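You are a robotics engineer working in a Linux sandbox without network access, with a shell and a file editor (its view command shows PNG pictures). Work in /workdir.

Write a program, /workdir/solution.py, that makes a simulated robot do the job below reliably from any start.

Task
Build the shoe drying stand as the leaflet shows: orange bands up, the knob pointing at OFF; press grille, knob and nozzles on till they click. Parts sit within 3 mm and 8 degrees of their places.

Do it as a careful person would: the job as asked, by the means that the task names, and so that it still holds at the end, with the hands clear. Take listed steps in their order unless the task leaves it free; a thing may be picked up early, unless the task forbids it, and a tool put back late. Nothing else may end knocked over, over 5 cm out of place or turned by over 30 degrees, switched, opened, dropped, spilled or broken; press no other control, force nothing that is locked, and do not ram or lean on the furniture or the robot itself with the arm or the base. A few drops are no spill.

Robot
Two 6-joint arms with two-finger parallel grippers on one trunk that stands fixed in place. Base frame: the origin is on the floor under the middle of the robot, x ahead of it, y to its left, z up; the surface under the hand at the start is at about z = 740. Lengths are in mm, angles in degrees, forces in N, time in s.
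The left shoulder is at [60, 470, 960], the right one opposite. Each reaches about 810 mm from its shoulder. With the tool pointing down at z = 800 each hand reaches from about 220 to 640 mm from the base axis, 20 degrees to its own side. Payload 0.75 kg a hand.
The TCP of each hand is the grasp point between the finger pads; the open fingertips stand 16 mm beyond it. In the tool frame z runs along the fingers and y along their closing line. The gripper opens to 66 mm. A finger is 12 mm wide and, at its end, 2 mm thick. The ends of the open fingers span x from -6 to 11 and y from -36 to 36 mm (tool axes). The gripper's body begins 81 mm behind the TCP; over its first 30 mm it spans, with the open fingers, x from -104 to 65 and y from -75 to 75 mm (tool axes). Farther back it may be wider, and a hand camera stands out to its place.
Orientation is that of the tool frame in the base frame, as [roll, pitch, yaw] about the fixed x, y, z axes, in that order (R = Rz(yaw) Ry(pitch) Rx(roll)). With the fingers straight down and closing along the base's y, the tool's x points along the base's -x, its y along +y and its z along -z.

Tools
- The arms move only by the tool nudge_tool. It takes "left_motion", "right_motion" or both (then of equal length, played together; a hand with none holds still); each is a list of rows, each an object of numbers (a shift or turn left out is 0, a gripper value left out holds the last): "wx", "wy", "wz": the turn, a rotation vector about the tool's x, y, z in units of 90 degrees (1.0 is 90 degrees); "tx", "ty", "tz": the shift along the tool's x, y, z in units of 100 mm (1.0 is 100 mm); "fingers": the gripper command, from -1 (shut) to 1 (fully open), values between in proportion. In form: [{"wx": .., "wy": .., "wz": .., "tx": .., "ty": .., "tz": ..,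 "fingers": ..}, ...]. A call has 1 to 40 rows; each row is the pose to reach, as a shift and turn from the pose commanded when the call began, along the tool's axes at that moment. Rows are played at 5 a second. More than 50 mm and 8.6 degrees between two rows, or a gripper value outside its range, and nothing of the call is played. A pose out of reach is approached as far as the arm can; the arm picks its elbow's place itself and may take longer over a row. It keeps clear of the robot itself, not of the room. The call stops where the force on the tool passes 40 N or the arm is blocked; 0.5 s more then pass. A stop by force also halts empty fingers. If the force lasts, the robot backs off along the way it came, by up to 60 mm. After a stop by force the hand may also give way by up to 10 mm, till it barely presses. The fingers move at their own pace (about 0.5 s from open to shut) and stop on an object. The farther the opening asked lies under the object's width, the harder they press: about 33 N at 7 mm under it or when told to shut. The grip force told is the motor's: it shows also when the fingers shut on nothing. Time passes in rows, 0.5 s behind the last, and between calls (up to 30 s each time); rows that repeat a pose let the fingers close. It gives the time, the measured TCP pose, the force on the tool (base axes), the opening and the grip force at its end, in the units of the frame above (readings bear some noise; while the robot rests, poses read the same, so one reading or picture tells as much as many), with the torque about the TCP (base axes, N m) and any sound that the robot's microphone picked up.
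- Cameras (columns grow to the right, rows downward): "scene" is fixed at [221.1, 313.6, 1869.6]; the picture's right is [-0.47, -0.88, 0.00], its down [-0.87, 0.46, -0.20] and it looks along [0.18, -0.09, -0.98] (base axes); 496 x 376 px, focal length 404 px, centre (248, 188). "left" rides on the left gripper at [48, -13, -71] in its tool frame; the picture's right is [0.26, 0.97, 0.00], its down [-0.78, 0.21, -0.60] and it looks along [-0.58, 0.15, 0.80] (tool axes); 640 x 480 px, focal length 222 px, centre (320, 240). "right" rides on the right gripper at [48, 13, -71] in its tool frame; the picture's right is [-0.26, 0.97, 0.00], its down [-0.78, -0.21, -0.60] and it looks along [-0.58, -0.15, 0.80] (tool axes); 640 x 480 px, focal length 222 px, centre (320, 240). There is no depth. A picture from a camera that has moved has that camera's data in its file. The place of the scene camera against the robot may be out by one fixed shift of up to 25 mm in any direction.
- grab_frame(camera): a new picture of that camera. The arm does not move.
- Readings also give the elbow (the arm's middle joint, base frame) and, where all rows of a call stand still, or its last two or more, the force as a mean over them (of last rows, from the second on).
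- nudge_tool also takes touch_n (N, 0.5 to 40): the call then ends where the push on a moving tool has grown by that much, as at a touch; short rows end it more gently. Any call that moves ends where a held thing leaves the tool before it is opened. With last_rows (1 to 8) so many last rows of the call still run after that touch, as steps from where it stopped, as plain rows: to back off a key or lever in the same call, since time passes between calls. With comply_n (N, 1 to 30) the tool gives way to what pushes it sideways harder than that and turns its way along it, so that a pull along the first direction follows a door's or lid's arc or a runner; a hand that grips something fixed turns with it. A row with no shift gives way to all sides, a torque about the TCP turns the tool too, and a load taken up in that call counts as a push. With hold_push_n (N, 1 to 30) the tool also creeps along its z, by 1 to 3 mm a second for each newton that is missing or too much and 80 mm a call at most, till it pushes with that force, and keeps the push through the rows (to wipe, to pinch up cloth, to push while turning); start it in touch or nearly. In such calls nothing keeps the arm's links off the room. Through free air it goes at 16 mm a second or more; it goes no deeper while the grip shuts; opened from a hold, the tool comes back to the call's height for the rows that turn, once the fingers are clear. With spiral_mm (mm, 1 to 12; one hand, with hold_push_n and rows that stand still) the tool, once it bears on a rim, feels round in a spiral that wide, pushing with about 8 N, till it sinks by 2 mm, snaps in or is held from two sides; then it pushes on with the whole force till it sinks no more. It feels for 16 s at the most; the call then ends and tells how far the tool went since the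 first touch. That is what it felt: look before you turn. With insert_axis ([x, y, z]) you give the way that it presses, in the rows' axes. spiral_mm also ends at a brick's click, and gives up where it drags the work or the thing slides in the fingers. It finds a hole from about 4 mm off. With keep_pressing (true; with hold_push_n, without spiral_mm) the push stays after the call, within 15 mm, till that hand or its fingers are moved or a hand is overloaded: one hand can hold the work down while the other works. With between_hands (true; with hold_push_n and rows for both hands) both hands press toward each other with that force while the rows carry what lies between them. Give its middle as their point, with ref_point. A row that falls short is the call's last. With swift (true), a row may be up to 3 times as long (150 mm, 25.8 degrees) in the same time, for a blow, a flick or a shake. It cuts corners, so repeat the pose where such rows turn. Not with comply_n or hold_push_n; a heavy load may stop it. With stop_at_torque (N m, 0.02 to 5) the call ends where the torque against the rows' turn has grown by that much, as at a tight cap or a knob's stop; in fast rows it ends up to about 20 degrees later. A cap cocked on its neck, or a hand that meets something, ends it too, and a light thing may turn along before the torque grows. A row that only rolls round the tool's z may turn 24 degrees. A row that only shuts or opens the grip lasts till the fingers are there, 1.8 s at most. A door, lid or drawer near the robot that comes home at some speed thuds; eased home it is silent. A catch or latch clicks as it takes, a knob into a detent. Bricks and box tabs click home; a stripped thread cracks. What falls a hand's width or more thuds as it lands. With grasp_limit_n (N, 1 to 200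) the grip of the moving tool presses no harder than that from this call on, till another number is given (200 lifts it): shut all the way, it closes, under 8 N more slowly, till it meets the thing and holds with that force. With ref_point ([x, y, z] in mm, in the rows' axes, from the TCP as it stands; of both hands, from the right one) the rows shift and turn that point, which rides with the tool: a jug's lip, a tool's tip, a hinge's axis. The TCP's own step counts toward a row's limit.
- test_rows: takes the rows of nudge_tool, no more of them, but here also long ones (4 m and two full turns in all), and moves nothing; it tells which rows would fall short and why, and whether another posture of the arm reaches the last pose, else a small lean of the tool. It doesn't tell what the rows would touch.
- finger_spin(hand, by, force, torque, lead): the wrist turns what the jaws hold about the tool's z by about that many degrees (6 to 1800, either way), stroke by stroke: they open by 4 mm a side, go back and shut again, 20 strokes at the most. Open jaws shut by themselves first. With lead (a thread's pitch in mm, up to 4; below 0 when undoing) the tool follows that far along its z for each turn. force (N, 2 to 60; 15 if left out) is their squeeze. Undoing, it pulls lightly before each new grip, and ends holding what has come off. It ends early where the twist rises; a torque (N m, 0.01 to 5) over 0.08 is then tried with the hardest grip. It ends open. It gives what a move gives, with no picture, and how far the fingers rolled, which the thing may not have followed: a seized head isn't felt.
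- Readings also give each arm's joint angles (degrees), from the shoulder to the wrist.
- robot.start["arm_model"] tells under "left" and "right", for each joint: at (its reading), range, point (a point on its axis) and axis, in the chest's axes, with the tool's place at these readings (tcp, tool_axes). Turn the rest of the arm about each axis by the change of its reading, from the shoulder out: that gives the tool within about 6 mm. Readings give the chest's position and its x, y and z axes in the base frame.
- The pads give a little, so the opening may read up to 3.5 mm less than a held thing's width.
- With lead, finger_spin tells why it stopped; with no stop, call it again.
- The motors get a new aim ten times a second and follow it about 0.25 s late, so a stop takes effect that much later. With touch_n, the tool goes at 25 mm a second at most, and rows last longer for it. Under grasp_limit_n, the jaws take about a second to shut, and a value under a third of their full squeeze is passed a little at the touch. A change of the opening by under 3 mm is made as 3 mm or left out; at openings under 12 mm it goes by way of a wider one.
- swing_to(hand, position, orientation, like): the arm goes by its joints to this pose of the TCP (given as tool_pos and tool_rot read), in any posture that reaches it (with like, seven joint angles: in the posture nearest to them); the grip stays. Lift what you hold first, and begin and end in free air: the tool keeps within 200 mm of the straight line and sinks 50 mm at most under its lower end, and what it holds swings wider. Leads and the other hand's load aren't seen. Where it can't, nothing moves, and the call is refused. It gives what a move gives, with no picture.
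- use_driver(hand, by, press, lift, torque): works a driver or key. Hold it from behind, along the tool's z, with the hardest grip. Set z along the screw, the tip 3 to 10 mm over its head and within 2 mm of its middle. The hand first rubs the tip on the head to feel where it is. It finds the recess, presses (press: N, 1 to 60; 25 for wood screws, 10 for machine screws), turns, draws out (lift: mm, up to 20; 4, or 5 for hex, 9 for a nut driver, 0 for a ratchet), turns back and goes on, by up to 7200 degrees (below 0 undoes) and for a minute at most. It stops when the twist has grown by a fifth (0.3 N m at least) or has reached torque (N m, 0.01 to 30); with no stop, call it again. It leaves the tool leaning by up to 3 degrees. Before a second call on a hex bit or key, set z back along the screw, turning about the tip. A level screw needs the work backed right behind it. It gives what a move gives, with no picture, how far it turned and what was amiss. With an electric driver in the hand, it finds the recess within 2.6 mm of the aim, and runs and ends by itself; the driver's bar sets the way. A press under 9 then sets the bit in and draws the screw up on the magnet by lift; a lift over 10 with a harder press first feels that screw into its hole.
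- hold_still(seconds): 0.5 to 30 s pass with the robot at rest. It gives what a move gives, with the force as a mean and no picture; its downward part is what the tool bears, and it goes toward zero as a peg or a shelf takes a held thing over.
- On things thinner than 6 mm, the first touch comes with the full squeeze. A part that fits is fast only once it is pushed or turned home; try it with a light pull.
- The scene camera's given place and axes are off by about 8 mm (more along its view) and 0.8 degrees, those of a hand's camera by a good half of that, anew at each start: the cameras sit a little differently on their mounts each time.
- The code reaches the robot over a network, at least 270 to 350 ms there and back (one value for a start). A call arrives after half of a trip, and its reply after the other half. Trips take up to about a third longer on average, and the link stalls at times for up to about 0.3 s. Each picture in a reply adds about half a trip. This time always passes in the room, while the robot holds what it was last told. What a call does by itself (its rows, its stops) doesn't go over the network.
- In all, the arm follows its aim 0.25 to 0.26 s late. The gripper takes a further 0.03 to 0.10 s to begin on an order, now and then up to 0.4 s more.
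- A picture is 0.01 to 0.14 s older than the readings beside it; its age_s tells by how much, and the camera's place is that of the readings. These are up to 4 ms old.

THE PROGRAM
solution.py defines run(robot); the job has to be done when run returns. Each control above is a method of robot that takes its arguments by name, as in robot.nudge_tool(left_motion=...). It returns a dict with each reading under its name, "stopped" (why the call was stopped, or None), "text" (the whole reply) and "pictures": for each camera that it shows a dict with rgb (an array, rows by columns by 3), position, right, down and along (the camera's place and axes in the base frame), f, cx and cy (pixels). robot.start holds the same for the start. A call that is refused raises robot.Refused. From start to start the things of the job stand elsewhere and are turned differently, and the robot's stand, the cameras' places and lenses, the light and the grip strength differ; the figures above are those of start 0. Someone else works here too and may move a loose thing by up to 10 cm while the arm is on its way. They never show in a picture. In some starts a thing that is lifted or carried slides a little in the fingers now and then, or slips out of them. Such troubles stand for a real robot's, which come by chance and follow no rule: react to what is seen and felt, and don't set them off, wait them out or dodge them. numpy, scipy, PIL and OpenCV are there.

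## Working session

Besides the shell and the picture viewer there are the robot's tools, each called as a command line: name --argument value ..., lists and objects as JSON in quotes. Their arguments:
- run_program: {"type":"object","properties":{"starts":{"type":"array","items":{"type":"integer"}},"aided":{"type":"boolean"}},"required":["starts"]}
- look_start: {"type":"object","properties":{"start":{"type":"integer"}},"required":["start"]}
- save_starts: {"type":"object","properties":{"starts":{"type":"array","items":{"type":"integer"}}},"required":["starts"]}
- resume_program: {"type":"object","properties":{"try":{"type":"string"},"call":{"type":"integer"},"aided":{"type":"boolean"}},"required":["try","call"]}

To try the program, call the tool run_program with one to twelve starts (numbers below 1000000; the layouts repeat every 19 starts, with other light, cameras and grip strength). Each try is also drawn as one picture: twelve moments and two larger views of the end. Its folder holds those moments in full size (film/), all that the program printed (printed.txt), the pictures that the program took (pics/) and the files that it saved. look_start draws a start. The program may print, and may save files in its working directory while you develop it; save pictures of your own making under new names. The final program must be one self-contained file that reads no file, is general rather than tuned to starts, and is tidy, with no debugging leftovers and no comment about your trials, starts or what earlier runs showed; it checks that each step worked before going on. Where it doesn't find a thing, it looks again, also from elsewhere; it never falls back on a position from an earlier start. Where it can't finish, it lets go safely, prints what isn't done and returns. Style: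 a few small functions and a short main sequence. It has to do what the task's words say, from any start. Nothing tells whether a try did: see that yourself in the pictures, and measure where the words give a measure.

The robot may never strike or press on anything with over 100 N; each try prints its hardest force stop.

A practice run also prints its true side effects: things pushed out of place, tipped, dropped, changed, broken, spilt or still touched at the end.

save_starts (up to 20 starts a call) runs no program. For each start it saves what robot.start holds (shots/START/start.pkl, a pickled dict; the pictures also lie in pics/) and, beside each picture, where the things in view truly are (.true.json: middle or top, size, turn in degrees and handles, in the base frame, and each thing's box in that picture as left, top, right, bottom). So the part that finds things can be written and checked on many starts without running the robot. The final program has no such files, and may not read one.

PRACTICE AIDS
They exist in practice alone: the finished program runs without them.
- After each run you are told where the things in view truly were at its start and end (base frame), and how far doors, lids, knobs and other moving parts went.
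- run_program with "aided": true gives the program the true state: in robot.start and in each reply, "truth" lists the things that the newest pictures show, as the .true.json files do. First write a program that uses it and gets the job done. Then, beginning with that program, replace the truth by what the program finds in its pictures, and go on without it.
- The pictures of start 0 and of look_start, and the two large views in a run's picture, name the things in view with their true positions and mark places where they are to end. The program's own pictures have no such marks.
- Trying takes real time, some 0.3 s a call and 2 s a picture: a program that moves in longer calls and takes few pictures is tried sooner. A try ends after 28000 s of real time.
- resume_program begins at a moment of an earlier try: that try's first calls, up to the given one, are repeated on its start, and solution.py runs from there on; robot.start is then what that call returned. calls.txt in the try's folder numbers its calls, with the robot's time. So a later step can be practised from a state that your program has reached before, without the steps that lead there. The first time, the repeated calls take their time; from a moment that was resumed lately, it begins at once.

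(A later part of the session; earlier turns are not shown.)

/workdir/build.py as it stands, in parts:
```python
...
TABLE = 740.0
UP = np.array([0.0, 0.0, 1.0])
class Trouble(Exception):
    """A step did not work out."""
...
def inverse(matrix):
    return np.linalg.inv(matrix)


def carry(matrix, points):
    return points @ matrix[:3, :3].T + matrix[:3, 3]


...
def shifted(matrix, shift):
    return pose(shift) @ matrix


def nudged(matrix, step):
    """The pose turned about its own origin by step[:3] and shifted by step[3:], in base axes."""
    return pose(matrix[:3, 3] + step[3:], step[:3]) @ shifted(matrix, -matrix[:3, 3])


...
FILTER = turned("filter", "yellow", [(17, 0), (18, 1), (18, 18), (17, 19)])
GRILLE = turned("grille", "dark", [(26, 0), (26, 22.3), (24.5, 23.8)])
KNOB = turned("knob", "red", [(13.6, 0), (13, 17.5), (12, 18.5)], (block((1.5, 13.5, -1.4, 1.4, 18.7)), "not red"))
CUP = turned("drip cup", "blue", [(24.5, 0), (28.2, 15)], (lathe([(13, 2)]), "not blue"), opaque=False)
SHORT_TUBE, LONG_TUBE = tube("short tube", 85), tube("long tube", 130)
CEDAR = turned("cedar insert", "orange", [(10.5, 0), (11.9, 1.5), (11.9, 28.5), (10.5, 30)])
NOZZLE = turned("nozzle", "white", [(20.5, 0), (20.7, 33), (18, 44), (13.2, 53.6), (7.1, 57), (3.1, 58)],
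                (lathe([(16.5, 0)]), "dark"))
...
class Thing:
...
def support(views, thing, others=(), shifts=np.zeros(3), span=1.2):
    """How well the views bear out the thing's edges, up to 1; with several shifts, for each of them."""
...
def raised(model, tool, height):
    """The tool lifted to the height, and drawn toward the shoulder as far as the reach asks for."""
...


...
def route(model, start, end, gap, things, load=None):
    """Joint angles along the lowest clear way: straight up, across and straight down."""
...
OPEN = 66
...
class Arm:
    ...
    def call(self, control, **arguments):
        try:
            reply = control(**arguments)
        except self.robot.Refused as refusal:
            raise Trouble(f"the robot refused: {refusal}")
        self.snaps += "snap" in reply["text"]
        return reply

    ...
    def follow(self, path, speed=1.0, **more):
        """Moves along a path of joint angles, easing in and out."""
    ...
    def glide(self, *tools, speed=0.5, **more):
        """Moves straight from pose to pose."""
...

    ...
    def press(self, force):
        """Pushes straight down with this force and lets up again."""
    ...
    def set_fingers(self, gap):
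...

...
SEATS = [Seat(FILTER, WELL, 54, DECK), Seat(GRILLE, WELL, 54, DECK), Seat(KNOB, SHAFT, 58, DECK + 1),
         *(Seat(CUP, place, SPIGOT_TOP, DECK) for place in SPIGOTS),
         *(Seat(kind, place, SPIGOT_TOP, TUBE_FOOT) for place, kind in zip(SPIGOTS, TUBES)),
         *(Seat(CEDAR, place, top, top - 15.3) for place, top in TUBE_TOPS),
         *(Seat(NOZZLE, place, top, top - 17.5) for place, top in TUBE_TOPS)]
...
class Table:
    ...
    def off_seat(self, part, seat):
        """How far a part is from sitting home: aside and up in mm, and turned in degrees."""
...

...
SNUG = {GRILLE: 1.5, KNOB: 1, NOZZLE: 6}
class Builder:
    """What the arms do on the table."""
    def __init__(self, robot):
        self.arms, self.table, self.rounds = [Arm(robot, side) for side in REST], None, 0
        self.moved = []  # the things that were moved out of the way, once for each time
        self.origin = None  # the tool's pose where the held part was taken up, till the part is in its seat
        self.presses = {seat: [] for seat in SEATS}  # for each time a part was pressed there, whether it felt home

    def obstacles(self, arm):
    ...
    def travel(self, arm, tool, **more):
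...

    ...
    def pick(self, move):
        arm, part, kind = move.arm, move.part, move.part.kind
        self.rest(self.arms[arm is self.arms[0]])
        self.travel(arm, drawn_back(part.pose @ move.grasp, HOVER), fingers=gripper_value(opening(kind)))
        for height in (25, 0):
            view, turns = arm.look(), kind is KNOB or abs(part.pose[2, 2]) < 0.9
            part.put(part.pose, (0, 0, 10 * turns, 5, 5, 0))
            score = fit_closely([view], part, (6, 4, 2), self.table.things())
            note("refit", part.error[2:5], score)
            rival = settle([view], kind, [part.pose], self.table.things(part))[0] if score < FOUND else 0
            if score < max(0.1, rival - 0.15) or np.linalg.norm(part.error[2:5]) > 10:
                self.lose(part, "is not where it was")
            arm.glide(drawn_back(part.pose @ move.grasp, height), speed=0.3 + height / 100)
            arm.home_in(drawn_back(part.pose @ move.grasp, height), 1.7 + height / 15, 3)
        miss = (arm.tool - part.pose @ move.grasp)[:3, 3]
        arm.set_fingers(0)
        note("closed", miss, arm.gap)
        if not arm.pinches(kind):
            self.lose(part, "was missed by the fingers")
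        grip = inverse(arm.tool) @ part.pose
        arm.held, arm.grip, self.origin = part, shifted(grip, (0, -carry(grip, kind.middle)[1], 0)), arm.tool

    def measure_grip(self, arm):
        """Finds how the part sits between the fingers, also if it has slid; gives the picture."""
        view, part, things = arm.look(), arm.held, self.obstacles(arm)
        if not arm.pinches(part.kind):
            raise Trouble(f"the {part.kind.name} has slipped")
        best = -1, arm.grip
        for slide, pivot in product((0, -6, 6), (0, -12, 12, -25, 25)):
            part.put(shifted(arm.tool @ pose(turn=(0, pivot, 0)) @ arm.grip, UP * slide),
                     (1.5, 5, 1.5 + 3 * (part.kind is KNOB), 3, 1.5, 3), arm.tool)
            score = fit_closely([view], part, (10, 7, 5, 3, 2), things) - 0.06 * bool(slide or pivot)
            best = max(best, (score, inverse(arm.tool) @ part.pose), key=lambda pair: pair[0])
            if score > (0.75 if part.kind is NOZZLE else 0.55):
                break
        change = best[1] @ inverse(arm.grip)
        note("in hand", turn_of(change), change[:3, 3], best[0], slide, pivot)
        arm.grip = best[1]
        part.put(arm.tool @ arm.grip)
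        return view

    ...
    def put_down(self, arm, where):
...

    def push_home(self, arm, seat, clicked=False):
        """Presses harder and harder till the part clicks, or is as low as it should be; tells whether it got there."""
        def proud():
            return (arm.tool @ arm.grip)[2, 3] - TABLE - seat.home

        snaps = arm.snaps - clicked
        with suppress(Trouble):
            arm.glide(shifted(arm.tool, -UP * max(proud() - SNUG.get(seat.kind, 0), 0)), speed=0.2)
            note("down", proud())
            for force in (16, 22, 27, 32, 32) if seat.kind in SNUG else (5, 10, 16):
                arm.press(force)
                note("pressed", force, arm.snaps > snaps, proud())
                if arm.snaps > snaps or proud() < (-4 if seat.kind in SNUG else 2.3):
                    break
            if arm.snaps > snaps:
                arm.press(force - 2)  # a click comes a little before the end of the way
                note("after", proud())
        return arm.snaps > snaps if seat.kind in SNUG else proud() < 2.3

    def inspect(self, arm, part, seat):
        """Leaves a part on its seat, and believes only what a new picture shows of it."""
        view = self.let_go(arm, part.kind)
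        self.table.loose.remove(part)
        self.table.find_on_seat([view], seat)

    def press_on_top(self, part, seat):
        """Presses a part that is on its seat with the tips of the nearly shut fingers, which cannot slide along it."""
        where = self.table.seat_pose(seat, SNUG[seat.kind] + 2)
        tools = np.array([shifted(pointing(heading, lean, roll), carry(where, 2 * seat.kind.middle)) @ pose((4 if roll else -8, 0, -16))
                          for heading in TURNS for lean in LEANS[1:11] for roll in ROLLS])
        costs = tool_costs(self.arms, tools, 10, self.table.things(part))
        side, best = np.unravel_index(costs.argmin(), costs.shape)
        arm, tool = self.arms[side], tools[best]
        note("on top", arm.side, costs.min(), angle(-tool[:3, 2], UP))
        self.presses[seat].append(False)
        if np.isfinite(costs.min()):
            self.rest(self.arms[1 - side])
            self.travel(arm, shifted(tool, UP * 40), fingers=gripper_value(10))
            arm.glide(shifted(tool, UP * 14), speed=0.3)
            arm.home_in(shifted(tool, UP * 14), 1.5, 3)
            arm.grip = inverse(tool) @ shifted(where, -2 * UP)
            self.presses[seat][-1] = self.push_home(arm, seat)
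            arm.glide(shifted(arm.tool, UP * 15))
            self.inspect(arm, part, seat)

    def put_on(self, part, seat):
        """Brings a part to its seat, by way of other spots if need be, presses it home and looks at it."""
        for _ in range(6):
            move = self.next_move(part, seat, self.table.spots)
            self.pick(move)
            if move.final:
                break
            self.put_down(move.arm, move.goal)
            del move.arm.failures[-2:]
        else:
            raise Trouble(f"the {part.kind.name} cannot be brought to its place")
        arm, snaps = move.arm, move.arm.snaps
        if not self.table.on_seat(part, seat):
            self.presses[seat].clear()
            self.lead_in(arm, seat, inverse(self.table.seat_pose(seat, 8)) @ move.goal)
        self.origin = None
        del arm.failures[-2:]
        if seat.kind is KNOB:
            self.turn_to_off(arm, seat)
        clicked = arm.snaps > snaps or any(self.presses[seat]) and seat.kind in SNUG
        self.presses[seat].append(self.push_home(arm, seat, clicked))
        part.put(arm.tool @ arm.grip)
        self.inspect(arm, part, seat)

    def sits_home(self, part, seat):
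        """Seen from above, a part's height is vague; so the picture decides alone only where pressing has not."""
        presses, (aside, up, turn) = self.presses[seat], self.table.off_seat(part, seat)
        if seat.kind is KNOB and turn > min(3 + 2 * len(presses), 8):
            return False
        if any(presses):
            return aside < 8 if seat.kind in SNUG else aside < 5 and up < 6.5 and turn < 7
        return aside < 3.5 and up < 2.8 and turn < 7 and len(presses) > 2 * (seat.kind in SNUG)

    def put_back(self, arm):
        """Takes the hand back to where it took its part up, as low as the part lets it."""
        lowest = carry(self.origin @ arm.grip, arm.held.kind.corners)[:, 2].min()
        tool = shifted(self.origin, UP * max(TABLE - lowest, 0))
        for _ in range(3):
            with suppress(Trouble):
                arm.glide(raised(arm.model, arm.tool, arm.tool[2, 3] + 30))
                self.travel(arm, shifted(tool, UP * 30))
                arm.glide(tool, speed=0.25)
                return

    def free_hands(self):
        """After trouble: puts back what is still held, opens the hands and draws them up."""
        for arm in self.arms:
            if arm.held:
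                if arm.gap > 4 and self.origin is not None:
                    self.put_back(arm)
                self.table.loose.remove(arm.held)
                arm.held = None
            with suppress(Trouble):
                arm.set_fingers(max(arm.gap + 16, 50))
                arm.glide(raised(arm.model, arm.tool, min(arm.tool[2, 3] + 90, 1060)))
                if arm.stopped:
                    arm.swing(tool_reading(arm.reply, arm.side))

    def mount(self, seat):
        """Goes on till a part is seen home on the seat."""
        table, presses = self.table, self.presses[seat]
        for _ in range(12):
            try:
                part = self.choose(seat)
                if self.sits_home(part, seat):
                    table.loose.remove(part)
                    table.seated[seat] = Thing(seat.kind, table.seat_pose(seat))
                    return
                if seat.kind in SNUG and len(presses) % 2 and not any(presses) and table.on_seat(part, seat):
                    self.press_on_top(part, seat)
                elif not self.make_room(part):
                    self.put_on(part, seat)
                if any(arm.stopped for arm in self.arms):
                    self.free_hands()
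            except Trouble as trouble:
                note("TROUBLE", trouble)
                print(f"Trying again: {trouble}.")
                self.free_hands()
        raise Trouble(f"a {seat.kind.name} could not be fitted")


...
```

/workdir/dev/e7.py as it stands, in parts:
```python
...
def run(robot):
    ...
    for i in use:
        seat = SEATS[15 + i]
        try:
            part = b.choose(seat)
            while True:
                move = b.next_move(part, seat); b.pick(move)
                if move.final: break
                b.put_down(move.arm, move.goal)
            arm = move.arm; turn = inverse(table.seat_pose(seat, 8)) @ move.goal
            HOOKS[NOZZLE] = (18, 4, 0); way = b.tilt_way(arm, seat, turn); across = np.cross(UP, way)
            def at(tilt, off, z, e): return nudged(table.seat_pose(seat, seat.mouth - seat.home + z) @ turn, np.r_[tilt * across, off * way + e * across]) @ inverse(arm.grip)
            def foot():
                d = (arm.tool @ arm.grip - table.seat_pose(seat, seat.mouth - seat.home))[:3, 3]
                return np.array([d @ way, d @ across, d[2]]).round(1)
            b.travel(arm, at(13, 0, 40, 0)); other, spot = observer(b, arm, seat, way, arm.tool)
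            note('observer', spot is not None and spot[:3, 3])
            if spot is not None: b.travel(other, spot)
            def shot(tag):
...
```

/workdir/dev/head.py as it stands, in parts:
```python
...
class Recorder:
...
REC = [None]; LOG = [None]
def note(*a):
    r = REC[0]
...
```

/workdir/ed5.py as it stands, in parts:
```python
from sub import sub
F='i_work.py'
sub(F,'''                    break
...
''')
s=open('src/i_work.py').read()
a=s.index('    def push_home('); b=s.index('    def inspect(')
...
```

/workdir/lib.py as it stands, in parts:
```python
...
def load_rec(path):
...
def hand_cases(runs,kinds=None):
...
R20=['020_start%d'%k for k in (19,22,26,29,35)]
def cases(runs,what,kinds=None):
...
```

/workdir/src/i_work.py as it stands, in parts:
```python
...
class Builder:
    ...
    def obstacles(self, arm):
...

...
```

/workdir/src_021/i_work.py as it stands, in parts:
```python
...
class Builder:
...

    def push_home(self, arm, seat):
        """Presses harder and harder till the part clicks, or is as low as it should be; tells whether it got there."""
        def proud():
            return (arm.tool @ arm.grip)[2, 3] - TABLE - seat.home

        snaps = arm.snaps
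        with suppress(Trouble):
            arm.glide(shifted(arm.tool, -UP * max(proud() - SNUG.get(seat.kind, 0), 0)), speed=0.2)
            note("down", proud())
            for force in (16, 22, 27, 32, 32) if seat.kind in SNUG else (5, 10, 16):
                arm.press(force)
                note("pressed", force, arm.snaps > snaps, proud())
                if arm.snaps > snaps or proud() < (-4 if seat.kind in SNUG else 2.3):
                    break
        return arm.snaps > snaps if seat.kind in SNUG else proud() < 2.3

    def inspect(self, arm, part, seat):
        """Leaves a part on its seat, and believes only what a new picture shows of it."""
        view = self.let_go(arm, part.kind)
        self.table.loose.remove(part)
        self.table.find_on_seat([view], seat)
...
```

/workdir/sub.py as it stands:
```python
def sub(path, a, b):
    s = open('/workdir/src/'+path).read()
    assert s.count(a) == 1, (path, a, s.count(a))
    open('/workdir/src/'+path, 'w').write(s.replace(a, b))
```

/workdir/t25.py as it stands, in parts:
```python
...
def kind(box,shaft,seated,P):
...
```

```bash
cd /workdir; grep -h "heard" runs/0*/log.txt | sed 's/.*heard/heard/' | cut -c1-60 | sort | uniq -c | sort -rn | head; python - <<'EOF'
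from lib import *
start,calls=load_rec('022_start23'); r=calls[115][2]; print([k for k in r if not k.startswith(('left','right'))]); print(repr(r['text'][-200:]))
print([c[0] for c in calls if 'heard' in c[2]['text']])
EOF
cat > ed6.py <<'EOF'
from sub import sub
F='i_work.py'
sub('f_hand.py','''        self.snaps += "snap" in reply["text"]
''','''        heard = reply["text"].partition("heard:")[2].partition("\\n")[0]
        self.snaps += heard.count("snap") - heard.count("pop")  # a catch snaps shut and pops open
''')
sub(F,'''        self.presses = {seat: [] for seat in SEATS}  # for each time a part was pressed there, whether it felt home
''','''        self.presses, self.felt_home = 0, False  # of the part at the seat that is being filled

    @property
    def clicked(self):
        return sum(arm.snaps for arm in self.arms) > 0
''')
sub(F,'''        best = -1, arm.grip
        for slide, pivot in product((0, -6, 6), (0, -12, 12, -25, 25)):
''','''        best, slides = (-1, arm.grip), (0, 6, *np.arange(-6, -7 - part.kind.height / 4, -7))
        for slide, pivot in product(slides, (0, -12, 12, -25, 25)):
''')
sub(F,''' - 0.06 * bool(slide or pivot)
''',''' - 0.05 * bool(slide or pivot) - 0.003 * abs(slide)
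''')
sub(F,'''            if score > (0.75 if part.kind is NOZZLE else 0.55):''','''            if score > (0.55 if part.kind is not NOZZLE and not (slide or pivot) else 0.75):''')
s=open('src/i_work.py').read()
a=s.index('    def push_home('); b=s.index('    def inspect(')
s=s[:a]+'''    def push_home(self, arm, seat):
        """Presses harder and harder till the part clicks or is as low as it should be, or the fingers slide along it."""
        def proud():
            return (arm.tool @ arm.grip)[2, 3] - TABLE - seat.home

        with suppress(Trouble):
            arm.glide(shifted(arm.tool, -UP * max(proud() - SNUG.get(seat.kind, 0), 0)), speed=0.2)
            note("down", proud())
            for force in (16, 22, 27, 32, 32) if seat.kind in SNUG else (5, 10, 16):
                if not self.clicked:
                    arm.press(force)
                    note("pressed", force, self.clicked, proud())
                if self.clicked or proud() < (-4 if seat.kind in SNUG else 2.3):
                    break
            if self.clicked and seat.kind is NOZZLE:
                arm.press(force - 2)  # it clicks a little before the end of its way
                note("after", proud())
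        self.felt_home = proud() < 2.3

'''+s[b:]
a=s.index('    def sits_home('); b=s.index('    def free_hands(')
s=s[:a]+'''    def sits_home(self, part, seat):
        """Seen from above, a part's height is vague; so the picture decides alone only where pressing has not."""
        aside, up, turn = self.table.off_seat(part, seat)
        if seat.kind is KNOB and turn > min(3 + 2 * self.presses, 8):
            return False
        if self.clicked if seat.kind in SNUG else self.felt_home:
            return aside < 6 and up < 11 and turn < 10
        return aside < 3.5 and up < 2.8 and turn < 7 and self.presses > 3 * (seat.kind in SNUG)

    def put_back(self, arm):
        """Puts the held part back where it was taken up, as it rested there or else as it sits in the hand."""
        where, tool = self.origin
        for rights in (True, False, False):
            with suppress(Trouble):
                arm.glide(raised(arm.model, arm.tool, arm.tool[2, 3] + 30))
                if rights and where[2, 3] < TABLE + 35:
                    return self.put_down(arm, where)
                lowest = carry(tool @ arm.grip, arm.held.kind.corners)[:, 2].min()
                self.travel(arm, shifted(tool, UP * (max(TABLE - lowest, 0) + 30)))
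                return arm.glide(shifted(tool, UP * max(TABLE - lowest, 0)), speed=0.25)

'''+s[b:]
open('src/i_work.py','w').write(s)
sub(F,'''            if arm.held:
                if arm.gap > 4 and self.origin is not None:
                    self.put_back(arm)
''','''            if arm.held and arm.gap > 4 and self.origin:
                self.put_back(arm)
            if arm.held:
''')
sub(F,'''                if rights and where[2, 3] < TABLE + 35:
                    return self.put_down(arm, where)
''','''                if rights and where[2, 3] < TABLE + 35:
                    return self.put_down(arm, where)
                if not arm.held:
                    return
''')
sub(F,'''(0, -carry(grip, kind.middle)[1], 0)), arm.tool''','''(0, -carry(grip, kind.middle)[1], 0)), (part.pose, arm.tool)''')
sub(F,"# the tool's pose where the held part was taken up, till the part is in its seat","# the poses of the held part and of the tool at the pick, till the part is in its seat")
sub(F,'''        self.presses[seat].append(False)
        if np''','''        self.presses += 1
        if np''')
sub(F,"self.presses[seat][-1] = self.push_home(arm, seat)","self.push_home(arm, seat)")
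sub(F,'''        arm, snaps = move.arm, move.arm.snaps
''','''        arm = move.arm
''')
sub(F,"self.presses[seat].clear()","self.presses, self.felt_home = 0, False")
sub(F,'''        clicked = arm.snaps > snaps or any(self.presses[seat]) and seat.kind in SNUG
        self.presses[seat].append(self.push_home(arm, seat, clicked))
''','''        self.presses += 1
        self.push_home(arm, seat)
''')
sub(F,'''        table, presses = self.table, self.presses[seat]
''','''        table, self.presses, self.felt_home = self.table, 0, False
        for arm in self.arms:
            arm.snaps = 0
''')
sub(F,"len(presses) % 2 and not any(presses) and","self.presses % 2 and not self.clicked and")
EOF
python ed6.py; cat > t59.py <<'EOF'
# re-measure stored in-hand cases with the present code
from lib import *
import build as B, types
L=list(cases(['022'],'hand'))+[dict(c,r=None) for c in hand_cases(R20)]
for c in L[int(sys.argv[1])::2]:
    out=[]; B.note=lambda *a: out.append(a)
    arm=types.SimpleNamespace(look=lambda:c['view'],held=Thing(c['K'],c['tool']@c['g0']),grip=c['g0'],tool=c['tool'],pinches=lambda k:True)
    t0=time.time(); Builder.measure_grip(types.SimpleNamespace(obstacles=lambda a:c['T']),arm)
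    d=np.linalg.norm((arm.grip-c['g1'])[:3,3])
    if d>0.8 or time.time()-t0>5: print(c['run'],c['n'],c['kind'],'diff %.1f'%d,'%.1fs'%(time.time()-t0),out[0][1],out[0][2],'%.2f'%out[0][3],'old %.2f'%support([c['view']],Thing(c['K'],c['tool']@c['g1']),c['T']),'new %.2f'%support([c['view']],arm.held,c['T']),flush=True)
EOF
python t59.py 0 > /tmp/o1.txt 2>&1 & sleep 3; python t59.py 1 > /tmp/o2.txt 2>&1; wait; sort /tmp/o1.txt /tmp/o2.txt | cut -c1-170 | head -50
```

```text
    116 heard: snap
      3 heard: thud
      1 heard: thud | stops so far: 1, the hardest at 41 N
      1 heard: thud | stopped in row 15 (left hand): the held thing 
      1 heard: snap | stops so far: 2, the hardest at 40 N
      1 heard: snap | stops so far: 1, the hardest at 41 N
      1 heard: pop
['stopped', 'text', 't', 'chest position', 'chest axes', 'heard', 'pictures']
".0, 1264.0]\nleft joints allow a turn about the tool's z of: [170.0, -170.0]\nchest position: [-0.3, -0.3, 960.1]\nchest axes: [[1.0, 0.0, 0.0002], [0.0, 1.0, 0.0002], [-0.0002, -0.0002, 1.0]]\nheard: pop"
['nudge_tool', 'nudge_tool', 'nudge_tool', 'nudge_tool', 'nudge_tool', 'nudge_tool', 'nudge_tool']
020_start19 246 cedar insert diff 1.2 0.0s [0.44 2.55 0.01] [-0.86  0.27 -0.23] 0.68 old 0.63 new 0.68
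020_start19 263 cedar insert diff 1.0 0.0s [0.73 1.46 0.08] [ 0.19  0.   -0.63] 0.68 old 0.66 new 0.68
020_start19 318 cedar insert diff 2.4 0.0s [-0.04 -0.03  0.06] [-0.41  0.12 -1.42] 0.65 old 0.51 new 0.65
020_start19 324 cedar insert diff 2.8 0.0s [0.36 1.64 0.01] [-0.31 -0.43 -2.02] 0.66 old 0.48 new 0.66
020_start19 330 cedar insert diff 3.0 0.0s [ 0.35  2.4  -0.03] [-0.32 -0.79 -2.61] 0.67 old 0.46 new 0.67
020_start19 336 cedar insert diff 2.0 0.0s [-0.41  1.57  0.11] [-0.64  0.17 -2.41] 0.66 old 0.52 new 0.66
020_start19 342 cedar insert diff 2.5 0.0s [0.03 2.6  0.09] [-0.54 -0.92 -1.54] 0.67 old 0.48 new 0.67
020_start19 348 cedar insert diff 2.8 0.0s [0.17 1.52 0.01] [-0.43 -0.39 -2.24] 0.67 old 0.48 new 0.67
020_start19 354 cedar insert diff 2.4 0.0s [-0.3   2.78  0.11] [-0.78 -0.59 -1.87] 0.66 old 0.47 new 0.66
020_start29 414 cedar insert diff 1.9 0.2s [ 0.65  6.6  -0.06] [-3.96 -0.29  4.21] 0.50 old 0.56 new 0.56
020_start35 239 long tube diff 9.1 0.5s [-0.02 -5.05 -0.17] [ 9.66 -0.38 11.66] 0.65 old 0.45 new 0.74
020_start35 279 cedar insert diff 19.0 0.0s [0.19 1.17 0.07] [ 0.26  0.26 -0.5 ] 0.58 old 0.59 new 0.58
020_start35 323 cedar insert diff 1.9 0.0s [-0.25 -1.88 -0.25] [ 0.57 -0.1  -0.23] 0.58 old 0.48 new 0.58
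020_start35 341 cedar insert diff 0.8 0.0s [ 0.01 -1.75 -0.11] [ 0.74 -0.32  0.03] 0.58 old 0.58 new 0.58
022_start32 284 long tube diff 32.8 0.5s [-0.04 -1.9  -0.15] [15.54 -0.19 20.64] 0.65 old 0.28 new 0.78
022_start32 290 long tube diff 30.4 0.5s [-0.08  4.95  0.09] [19.37 -0.25 25.2 ] 0.73 old 0.35 new 0.88
022_start32 296 long tube diff 28.5 0.4s [-0.19  3.49  0.06] [19.26  0.08 22.51] 0.73 old 0.32 new 0.86
022_start32 302 long tube diff 28.3 0.4s [ 0.11 -1.09 -0.07] [18.72 -0.32 21.74] 0.74 old 0.37 new 0.88
022_start32 308 long tube diff 27.1 0.5s [-0.17 -2.06  0.17] [18.78 -0.13 20.33] 0.73 old 0.30 new 0.86
022_start32 314 long tube diff 27.6 0.4s [-0.19 -2.45  0.33] [21.99  0.05 16.38] 0.74 old 0.37 new 0.87
022_start32 320 long tube diff 26.9 0.4s [ 0.24 -1.84 -0.13] [18.02  0.26 20.29] 0.73 old 0.27 new 0.86
022_start32 326 long tube diff 26.5 0.4s [-0.14 -1.76  0.05] [20.46 -0.52 17.02] 0.70 old 0.30 new 0.85
022_start36 249 long tube diff 20.6 0.1s [ 0.09 -0.14 -0.04] [5.23 0.04 2.84] 0.79 old 0.66 new 0.86
```

```bash
cd /workdir; python - <<'EOF'
from lib import *
start,calls=load_rec('022_start23'); print([repr(c[2].get('heard')) for c in calls[112:117]], 'heard' in calls[119][2], calls[119][0])
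from sub import sub
sub('f_hand.py','''reply["text"].partition("heard:")[2].partition("\\n")[0]''','''str(reply.get("heard"))''')
sub('i_work.py','''if score > (0.55 if part.kind is not NOZZLE and not (slide or pivot) else 0.75):''','''if score > 0.75:''')
EOF
sort /tmp/o1.txt /tmp/o2.txt > /tmp/old.txt; python t59.py 0 > /tmp/o1.txt 2>&1 & sleep 3; python t59.py 1 > /tmp/o2.txt 2>&1; wait; sort /tmp/o1.txt /tmp/o2.txt | grep -v "start32 .* long\|start19 3.. cedar" | cut -c1-170 | head -50
```

```text
['None', "'snap'", 'None', "'pop'", 'None'] False grab_frame
020_start19 246 cedar insert diff 1.2 0.2s [0.44 2.55 0.01] [-0.86  0.27 -0.23] 0.68 old 0.63 new 0.68
020_start19 263 cedar insert diff 1.0 0.2s [0.73 1.46 0.08] [ 0.19  0.   -0.63] 0.68 old 0.66 new 0.68
020_start22 190 drip cup diff 4.4 0.2s [0.14 2.56 0.22] [ 2.04 -0.6  -1.61] 0.59 old 0.56 new 0.64
020_start26 244 long tube diff 1.6 0.5s [ 0.24 -0.48 -0.46] [2.51 0.1  0.55] 0.74 old 0.64 new 0.80
020_start29 414 cedar insert diff 1.9 0.2s [ 0.65  6.6  -0.06] [-3.96 -0.29  4.21] 0.50 old 0.56 new 0.56
020_start35 124 drip cup diff 3.9 0.2s [-0.09  0.97 -0.02] [ 2.11 -0.92 -1.75] 0.62 old 0.60 new 0.67
020_start35 239 long tube diff 9.1 0.5s [-0.02 -5.05 -0.17] [ 9.66 -0.38 11.66] 0.65 old 0.45 new 0.74
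020_start35 279 cedar insert diff 19.0 0.2s [0.19 1.17 0.07] [ 0.26  0.26 -0.5 ] 0.58 old 0.59 new 0.58
020_start35 323 cedar insert diff 1.9 0.2s [-0.25 -1.88 -0.25] [ 0.57 -0.1  -0.23] 0.58 old 0.48 new 0.58
020_start35 341 cedar insert diff 0.8 0.2s [ 0.01 -1.75 -0.11] [ 0.74 -0.32  0.03] 0.58 old 0.58 new 0.58
022_start32 153 drip cup diff 4.2 0.2s [-0.4   2.7  -0.03] [ 2.07 -0.22 -1.43] 0.62 old 0.60 new 0.67
022_start36 249 long tube diff 20.6 0.1s [ 0.09 -0.14 -0.04] [5.23 0.04 2.84] 0.79 old 0.66 new 0.86
022_start36 73 grille diff 1.3 0.2s [-0.2  -2.84 -0.31] [ 0.23 -0.16  1.34] 0.73 old 0.71 new 0.78
```

```bash
cd /workdir; python - <<'EOF'
from sub import sub
sub('i_work.py',''' - 0.05 * bool(slide or pivot) - 0.003 * abs(slide)''',''' - 0.08 * bool(slide or pivot) - 0.002 * abs(slide)''')
EOF
python t59.py 0 > /tmp/o1.txt 2>&1 & sleep 3; python t59.py 1 > /tmp/o2.txt 2>&1; wait; sort /tmp/o1.txt /tmp/o2.txt | grep -v "start32 .* long\|start19 3.. cedar" | cut -c1-170 | head -50; cat dev/full.py | head -3
cat > dev/e9.py <<'EOF'
# stress: top presses, a mis-turned knob, and drops
import os
_ph, _tto, _ct = Builder.push_home, Builder.turn_to_off, Builder.carry_to
def push_home(self, arm, seat):
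    if seat.kind in SNUG and self.presses == 1 and arm.held and not (seat.kind is KNOB and MODE[0] % 2):
        with suppress(Trouble): arm.glide(shifted(arm.tool, -UP * 3), speed=0.2)
        note("SKIP PRESS"); return
    _ph(self, arm, seat)
def turn_to_off(self, arm, seat):
    _tto(self, arm, seat)
    if self.presses == 0 and MODE[0] % 2:
        note("MISTURN"); arm.glide(nudged(arm.held.pose, np.r_[0, 0, 9, 0, 0, 0]) @ inverse(arm.grip), speed=0.2)
DROPPED = set(); MODE = [0]
def carry_to(self, arm, tool):
    kind = arm.held.kind
    if kind in DROPS[MODE[0] % len(DROPS)] and kind not in DROPPED:
        DROPPED.add(kind); load = carry(arm.grip, kind.corners)
        path = route(arm.model, arm.tool, tool, arm.gap, self.obstacles(arm), load); share = np.random.default_rng(MODE[0] + len(DROPPED)).uniform(0.25, 0.9)
        arm.follow(path[:int(len(path) * share)]); note("DROP", kind.name, share, carry(arm.tool @ arm.grip, kind.middle))
        arm.set_fingers(OPEN); arm.set_fingers(0); raise Trouble("dropped")
    return _ct(self, arm, tool)
DROPS = [(FILTER, CUP, CEDAR), (KNOB, SHORT_TUBE, NOZZLE), (GRILLE, LONG_TUBE, CUP), (GRILLE, CEDAR, NOZZLE)]
Builder.push_home, Builder.turn_to_off, Builder.carry_to = push_home, turn_to_off, carry_to
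main = run
def run(robot):
    MODE[0] = int(os.getcwd().split('start')[-1]); REC[0] = Recorder(robot); main(REC[0])
EOF
bash mk.sh dev/e9.py; cp -r src src_023
```

```text
020_start19 246 cedar insert diff 1.2 0.2s [0.44 2.55 0.01] [-0.86  0.27 -0.23] 0.68 old 0.63 new 0.68
020_start19 263 cedar insert diff 1.0 0.2s [0.73 1.46 0.08] [ 0.19  0.   -0.63] 0.68 old 0.66 new 0.68
020_start26 244 long tube diff 1.6 0.4s [ 0.24 -0.48 -0.46] [2.51 0.1  0.55] 0.71 old 0.64 new 0.80
020_start29 414 cedar insert diff 1.9 0.2s [ 0.65  6.6  -0.06] [-3.96 -0.29  4.21] 0.47 old 0.56 new 0.56
020_start29 748 nozzle diff 3.7 3.5s [-0.73  1.7   0.48] [ 0.68 -0.08 -0.22] 0.35 old 0.40 new 0.49
020_start35 239 long tube diff 9.1 0.5s [-0.02 -5.05 -0.17] [ 9.66 -0.38 11.66] 0.64 old 0.45 new 0.74
020_start35 279 cedar insert diff 19.0 0.2s [0.19 1.17 0.07] [ 0.26  0.26 -0.5 ] 0.58 old 0.59 new 0.58
020_start35 323 cedar insert diff 1.9 0.2s [-0.25 -1.88 -0.25] [ 0.57 -0.1  -0.23] 0.58 old 0.48 new 0.58
020_start35 341 cedar insert diff 0.8 0.2s [ 0.01 -1.75 -0.11] [ 0.74 -0.32  0.03] 0.58 old 0.58 new 0.58
022_start36 249 long tube diff 20.6 0.1s [ 0.09 -0.14 -0.04] [5.23 0.04 2.84] 0.77 old 0.66 new 0.86
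def run(robot):
    REC[0] = Recorder(robot); main(REC[0])
```

```bash
cd /workdir && ls && wc -l src/*.py && cat dev/e9.py && cat mk.sh
```

```text
__pycache__
ba.py
ba2.py
ba3.py
build.py
cal0.pkl
cal15.pkl
dev
ed1.py
ed2.py
ed3.py
ed4.py
ed5.py
ed6.py
fr.py
fv.py
geom.pkl
gripview.py
keep_016.py
keep_020.py
keep_022.py
kin.py
km.py
km2.py
lib.py
mk.sh
mkworld.py
o1.txt
o2.txt
ortho.py
ov.py
pics
rep.py
rep2.py
runs
shots
solution.py
src
src_013
src_016
src_020
src_021
src_022
src_023
src_pre021
start0
sub.py
survey_test.py
t1.py
t10.py
t11.py
t12.py
t13.py
t14.py
t15.py
t16.py
t17.py
t18.py
t19.py
t2.py
t20.py
t21.py
t22.py
t23.py
t24.py
t25.py
t26.py
t27.py
t28.py
t29.py
t3.py
t30.py
t31.py
t32.py
t33.py
t34.py
t35.py
t36.py
t37.py
t38.py
t39.py
t4.py
t40.py
t41.py
t42.py
t43.py
t44.py
t45.py
t46.py
t47.py
t48.py
t49.py
t5.py
t50.py
t51.py
t52.py
t53.py
t54.py
t55.py
t56.py
t57.py
t58.py
t59.py
t6.py
t7.py
t8.py
t9.py
t_align.py
tools.py
truecal.pkl
v
worlds
  166 src/a_arm.py
  119 src/b_things.py
  205 src/c_views.py
  165 src/d_find.py
   91 src/e_reach.py
  134 src/f_hand.py
  130 src/g_plan.py
  125 src/h_bench.py
  410 src/i_work.py
 1545 total
# stress: top presses, a mis-turned knob, and drops
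import os
_ph, _tto, _ct = Builder.push_home, Builder.turn_to_off, Builder.carry_to
def push_home(self, arm, seat):
    if seat.kind in SNUG and self.presses == 1 and arm.held and not (seat.kind is KNOB and MODE[0] % 2):
        with suppress(Trouble): arm.glide(shifted(arm.tool, -UP * 3), speed=0.2)
        note("SKIP PRESS"); return
    _ph(self, arm, seat)
def turn_to_off(self, arm, seat):
    _tto(self, arm, seat)
    if self.presses == 0 and MODE[0] % 2:
        note("MISTURN"); arm.glide(nudged(arm.held.pose, np.r_[0, 0, 9, 0, 0, 0]) @ inverse(arm.grip), speed=0.2)
DROPPED = set(); MODE = [0]
def carry_to(self, arm, tool):
    kind = arm.held.kind
    if kind in DROPS[MODE[0] % len(DROPS)] and kind not in DROPPED:
        DROPPED.add(kind); load = carry(arm.grip, kind.corners)
        path = route(arm.model, arm.tool, tool, arm.gap, self.obstacles(arm), load); share = np.random.default_rng(MODE[0] + len(DROPPED)).uniform(0.25, 0.9)
        arm.follow(path[:int(len(path) * share)]); note("DROP", kind.name, share, carry(arm.tool @ arm.grip, kind.middle))
        arm.set_fingers(OPEN); arm.set_fingers(0); raise Trouble("dropped")
    return _ct(self, arm, tool)
DROPS = [(FILTER, CUP, CEDAR), (KNOB, SHORT_TUBE, NOZZLE), (GRILLE, LONG_TUBE, CUP), (GRILLE, CEDAR, NOZZLE)]
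Builder.push_home, Builder.turn_to_off, Builder.carry_to = push_home, turn_to_off, carry_to
main = run
def run(robot):
    MODE[0] = int(os.getcwd().split('start')[-1]); REC[0] = Recorder(robot); main(REC[0])
cd /workdir; cat src/*.py dev/head.py "$1" > solution.py; python -m py_compile solution.py
```

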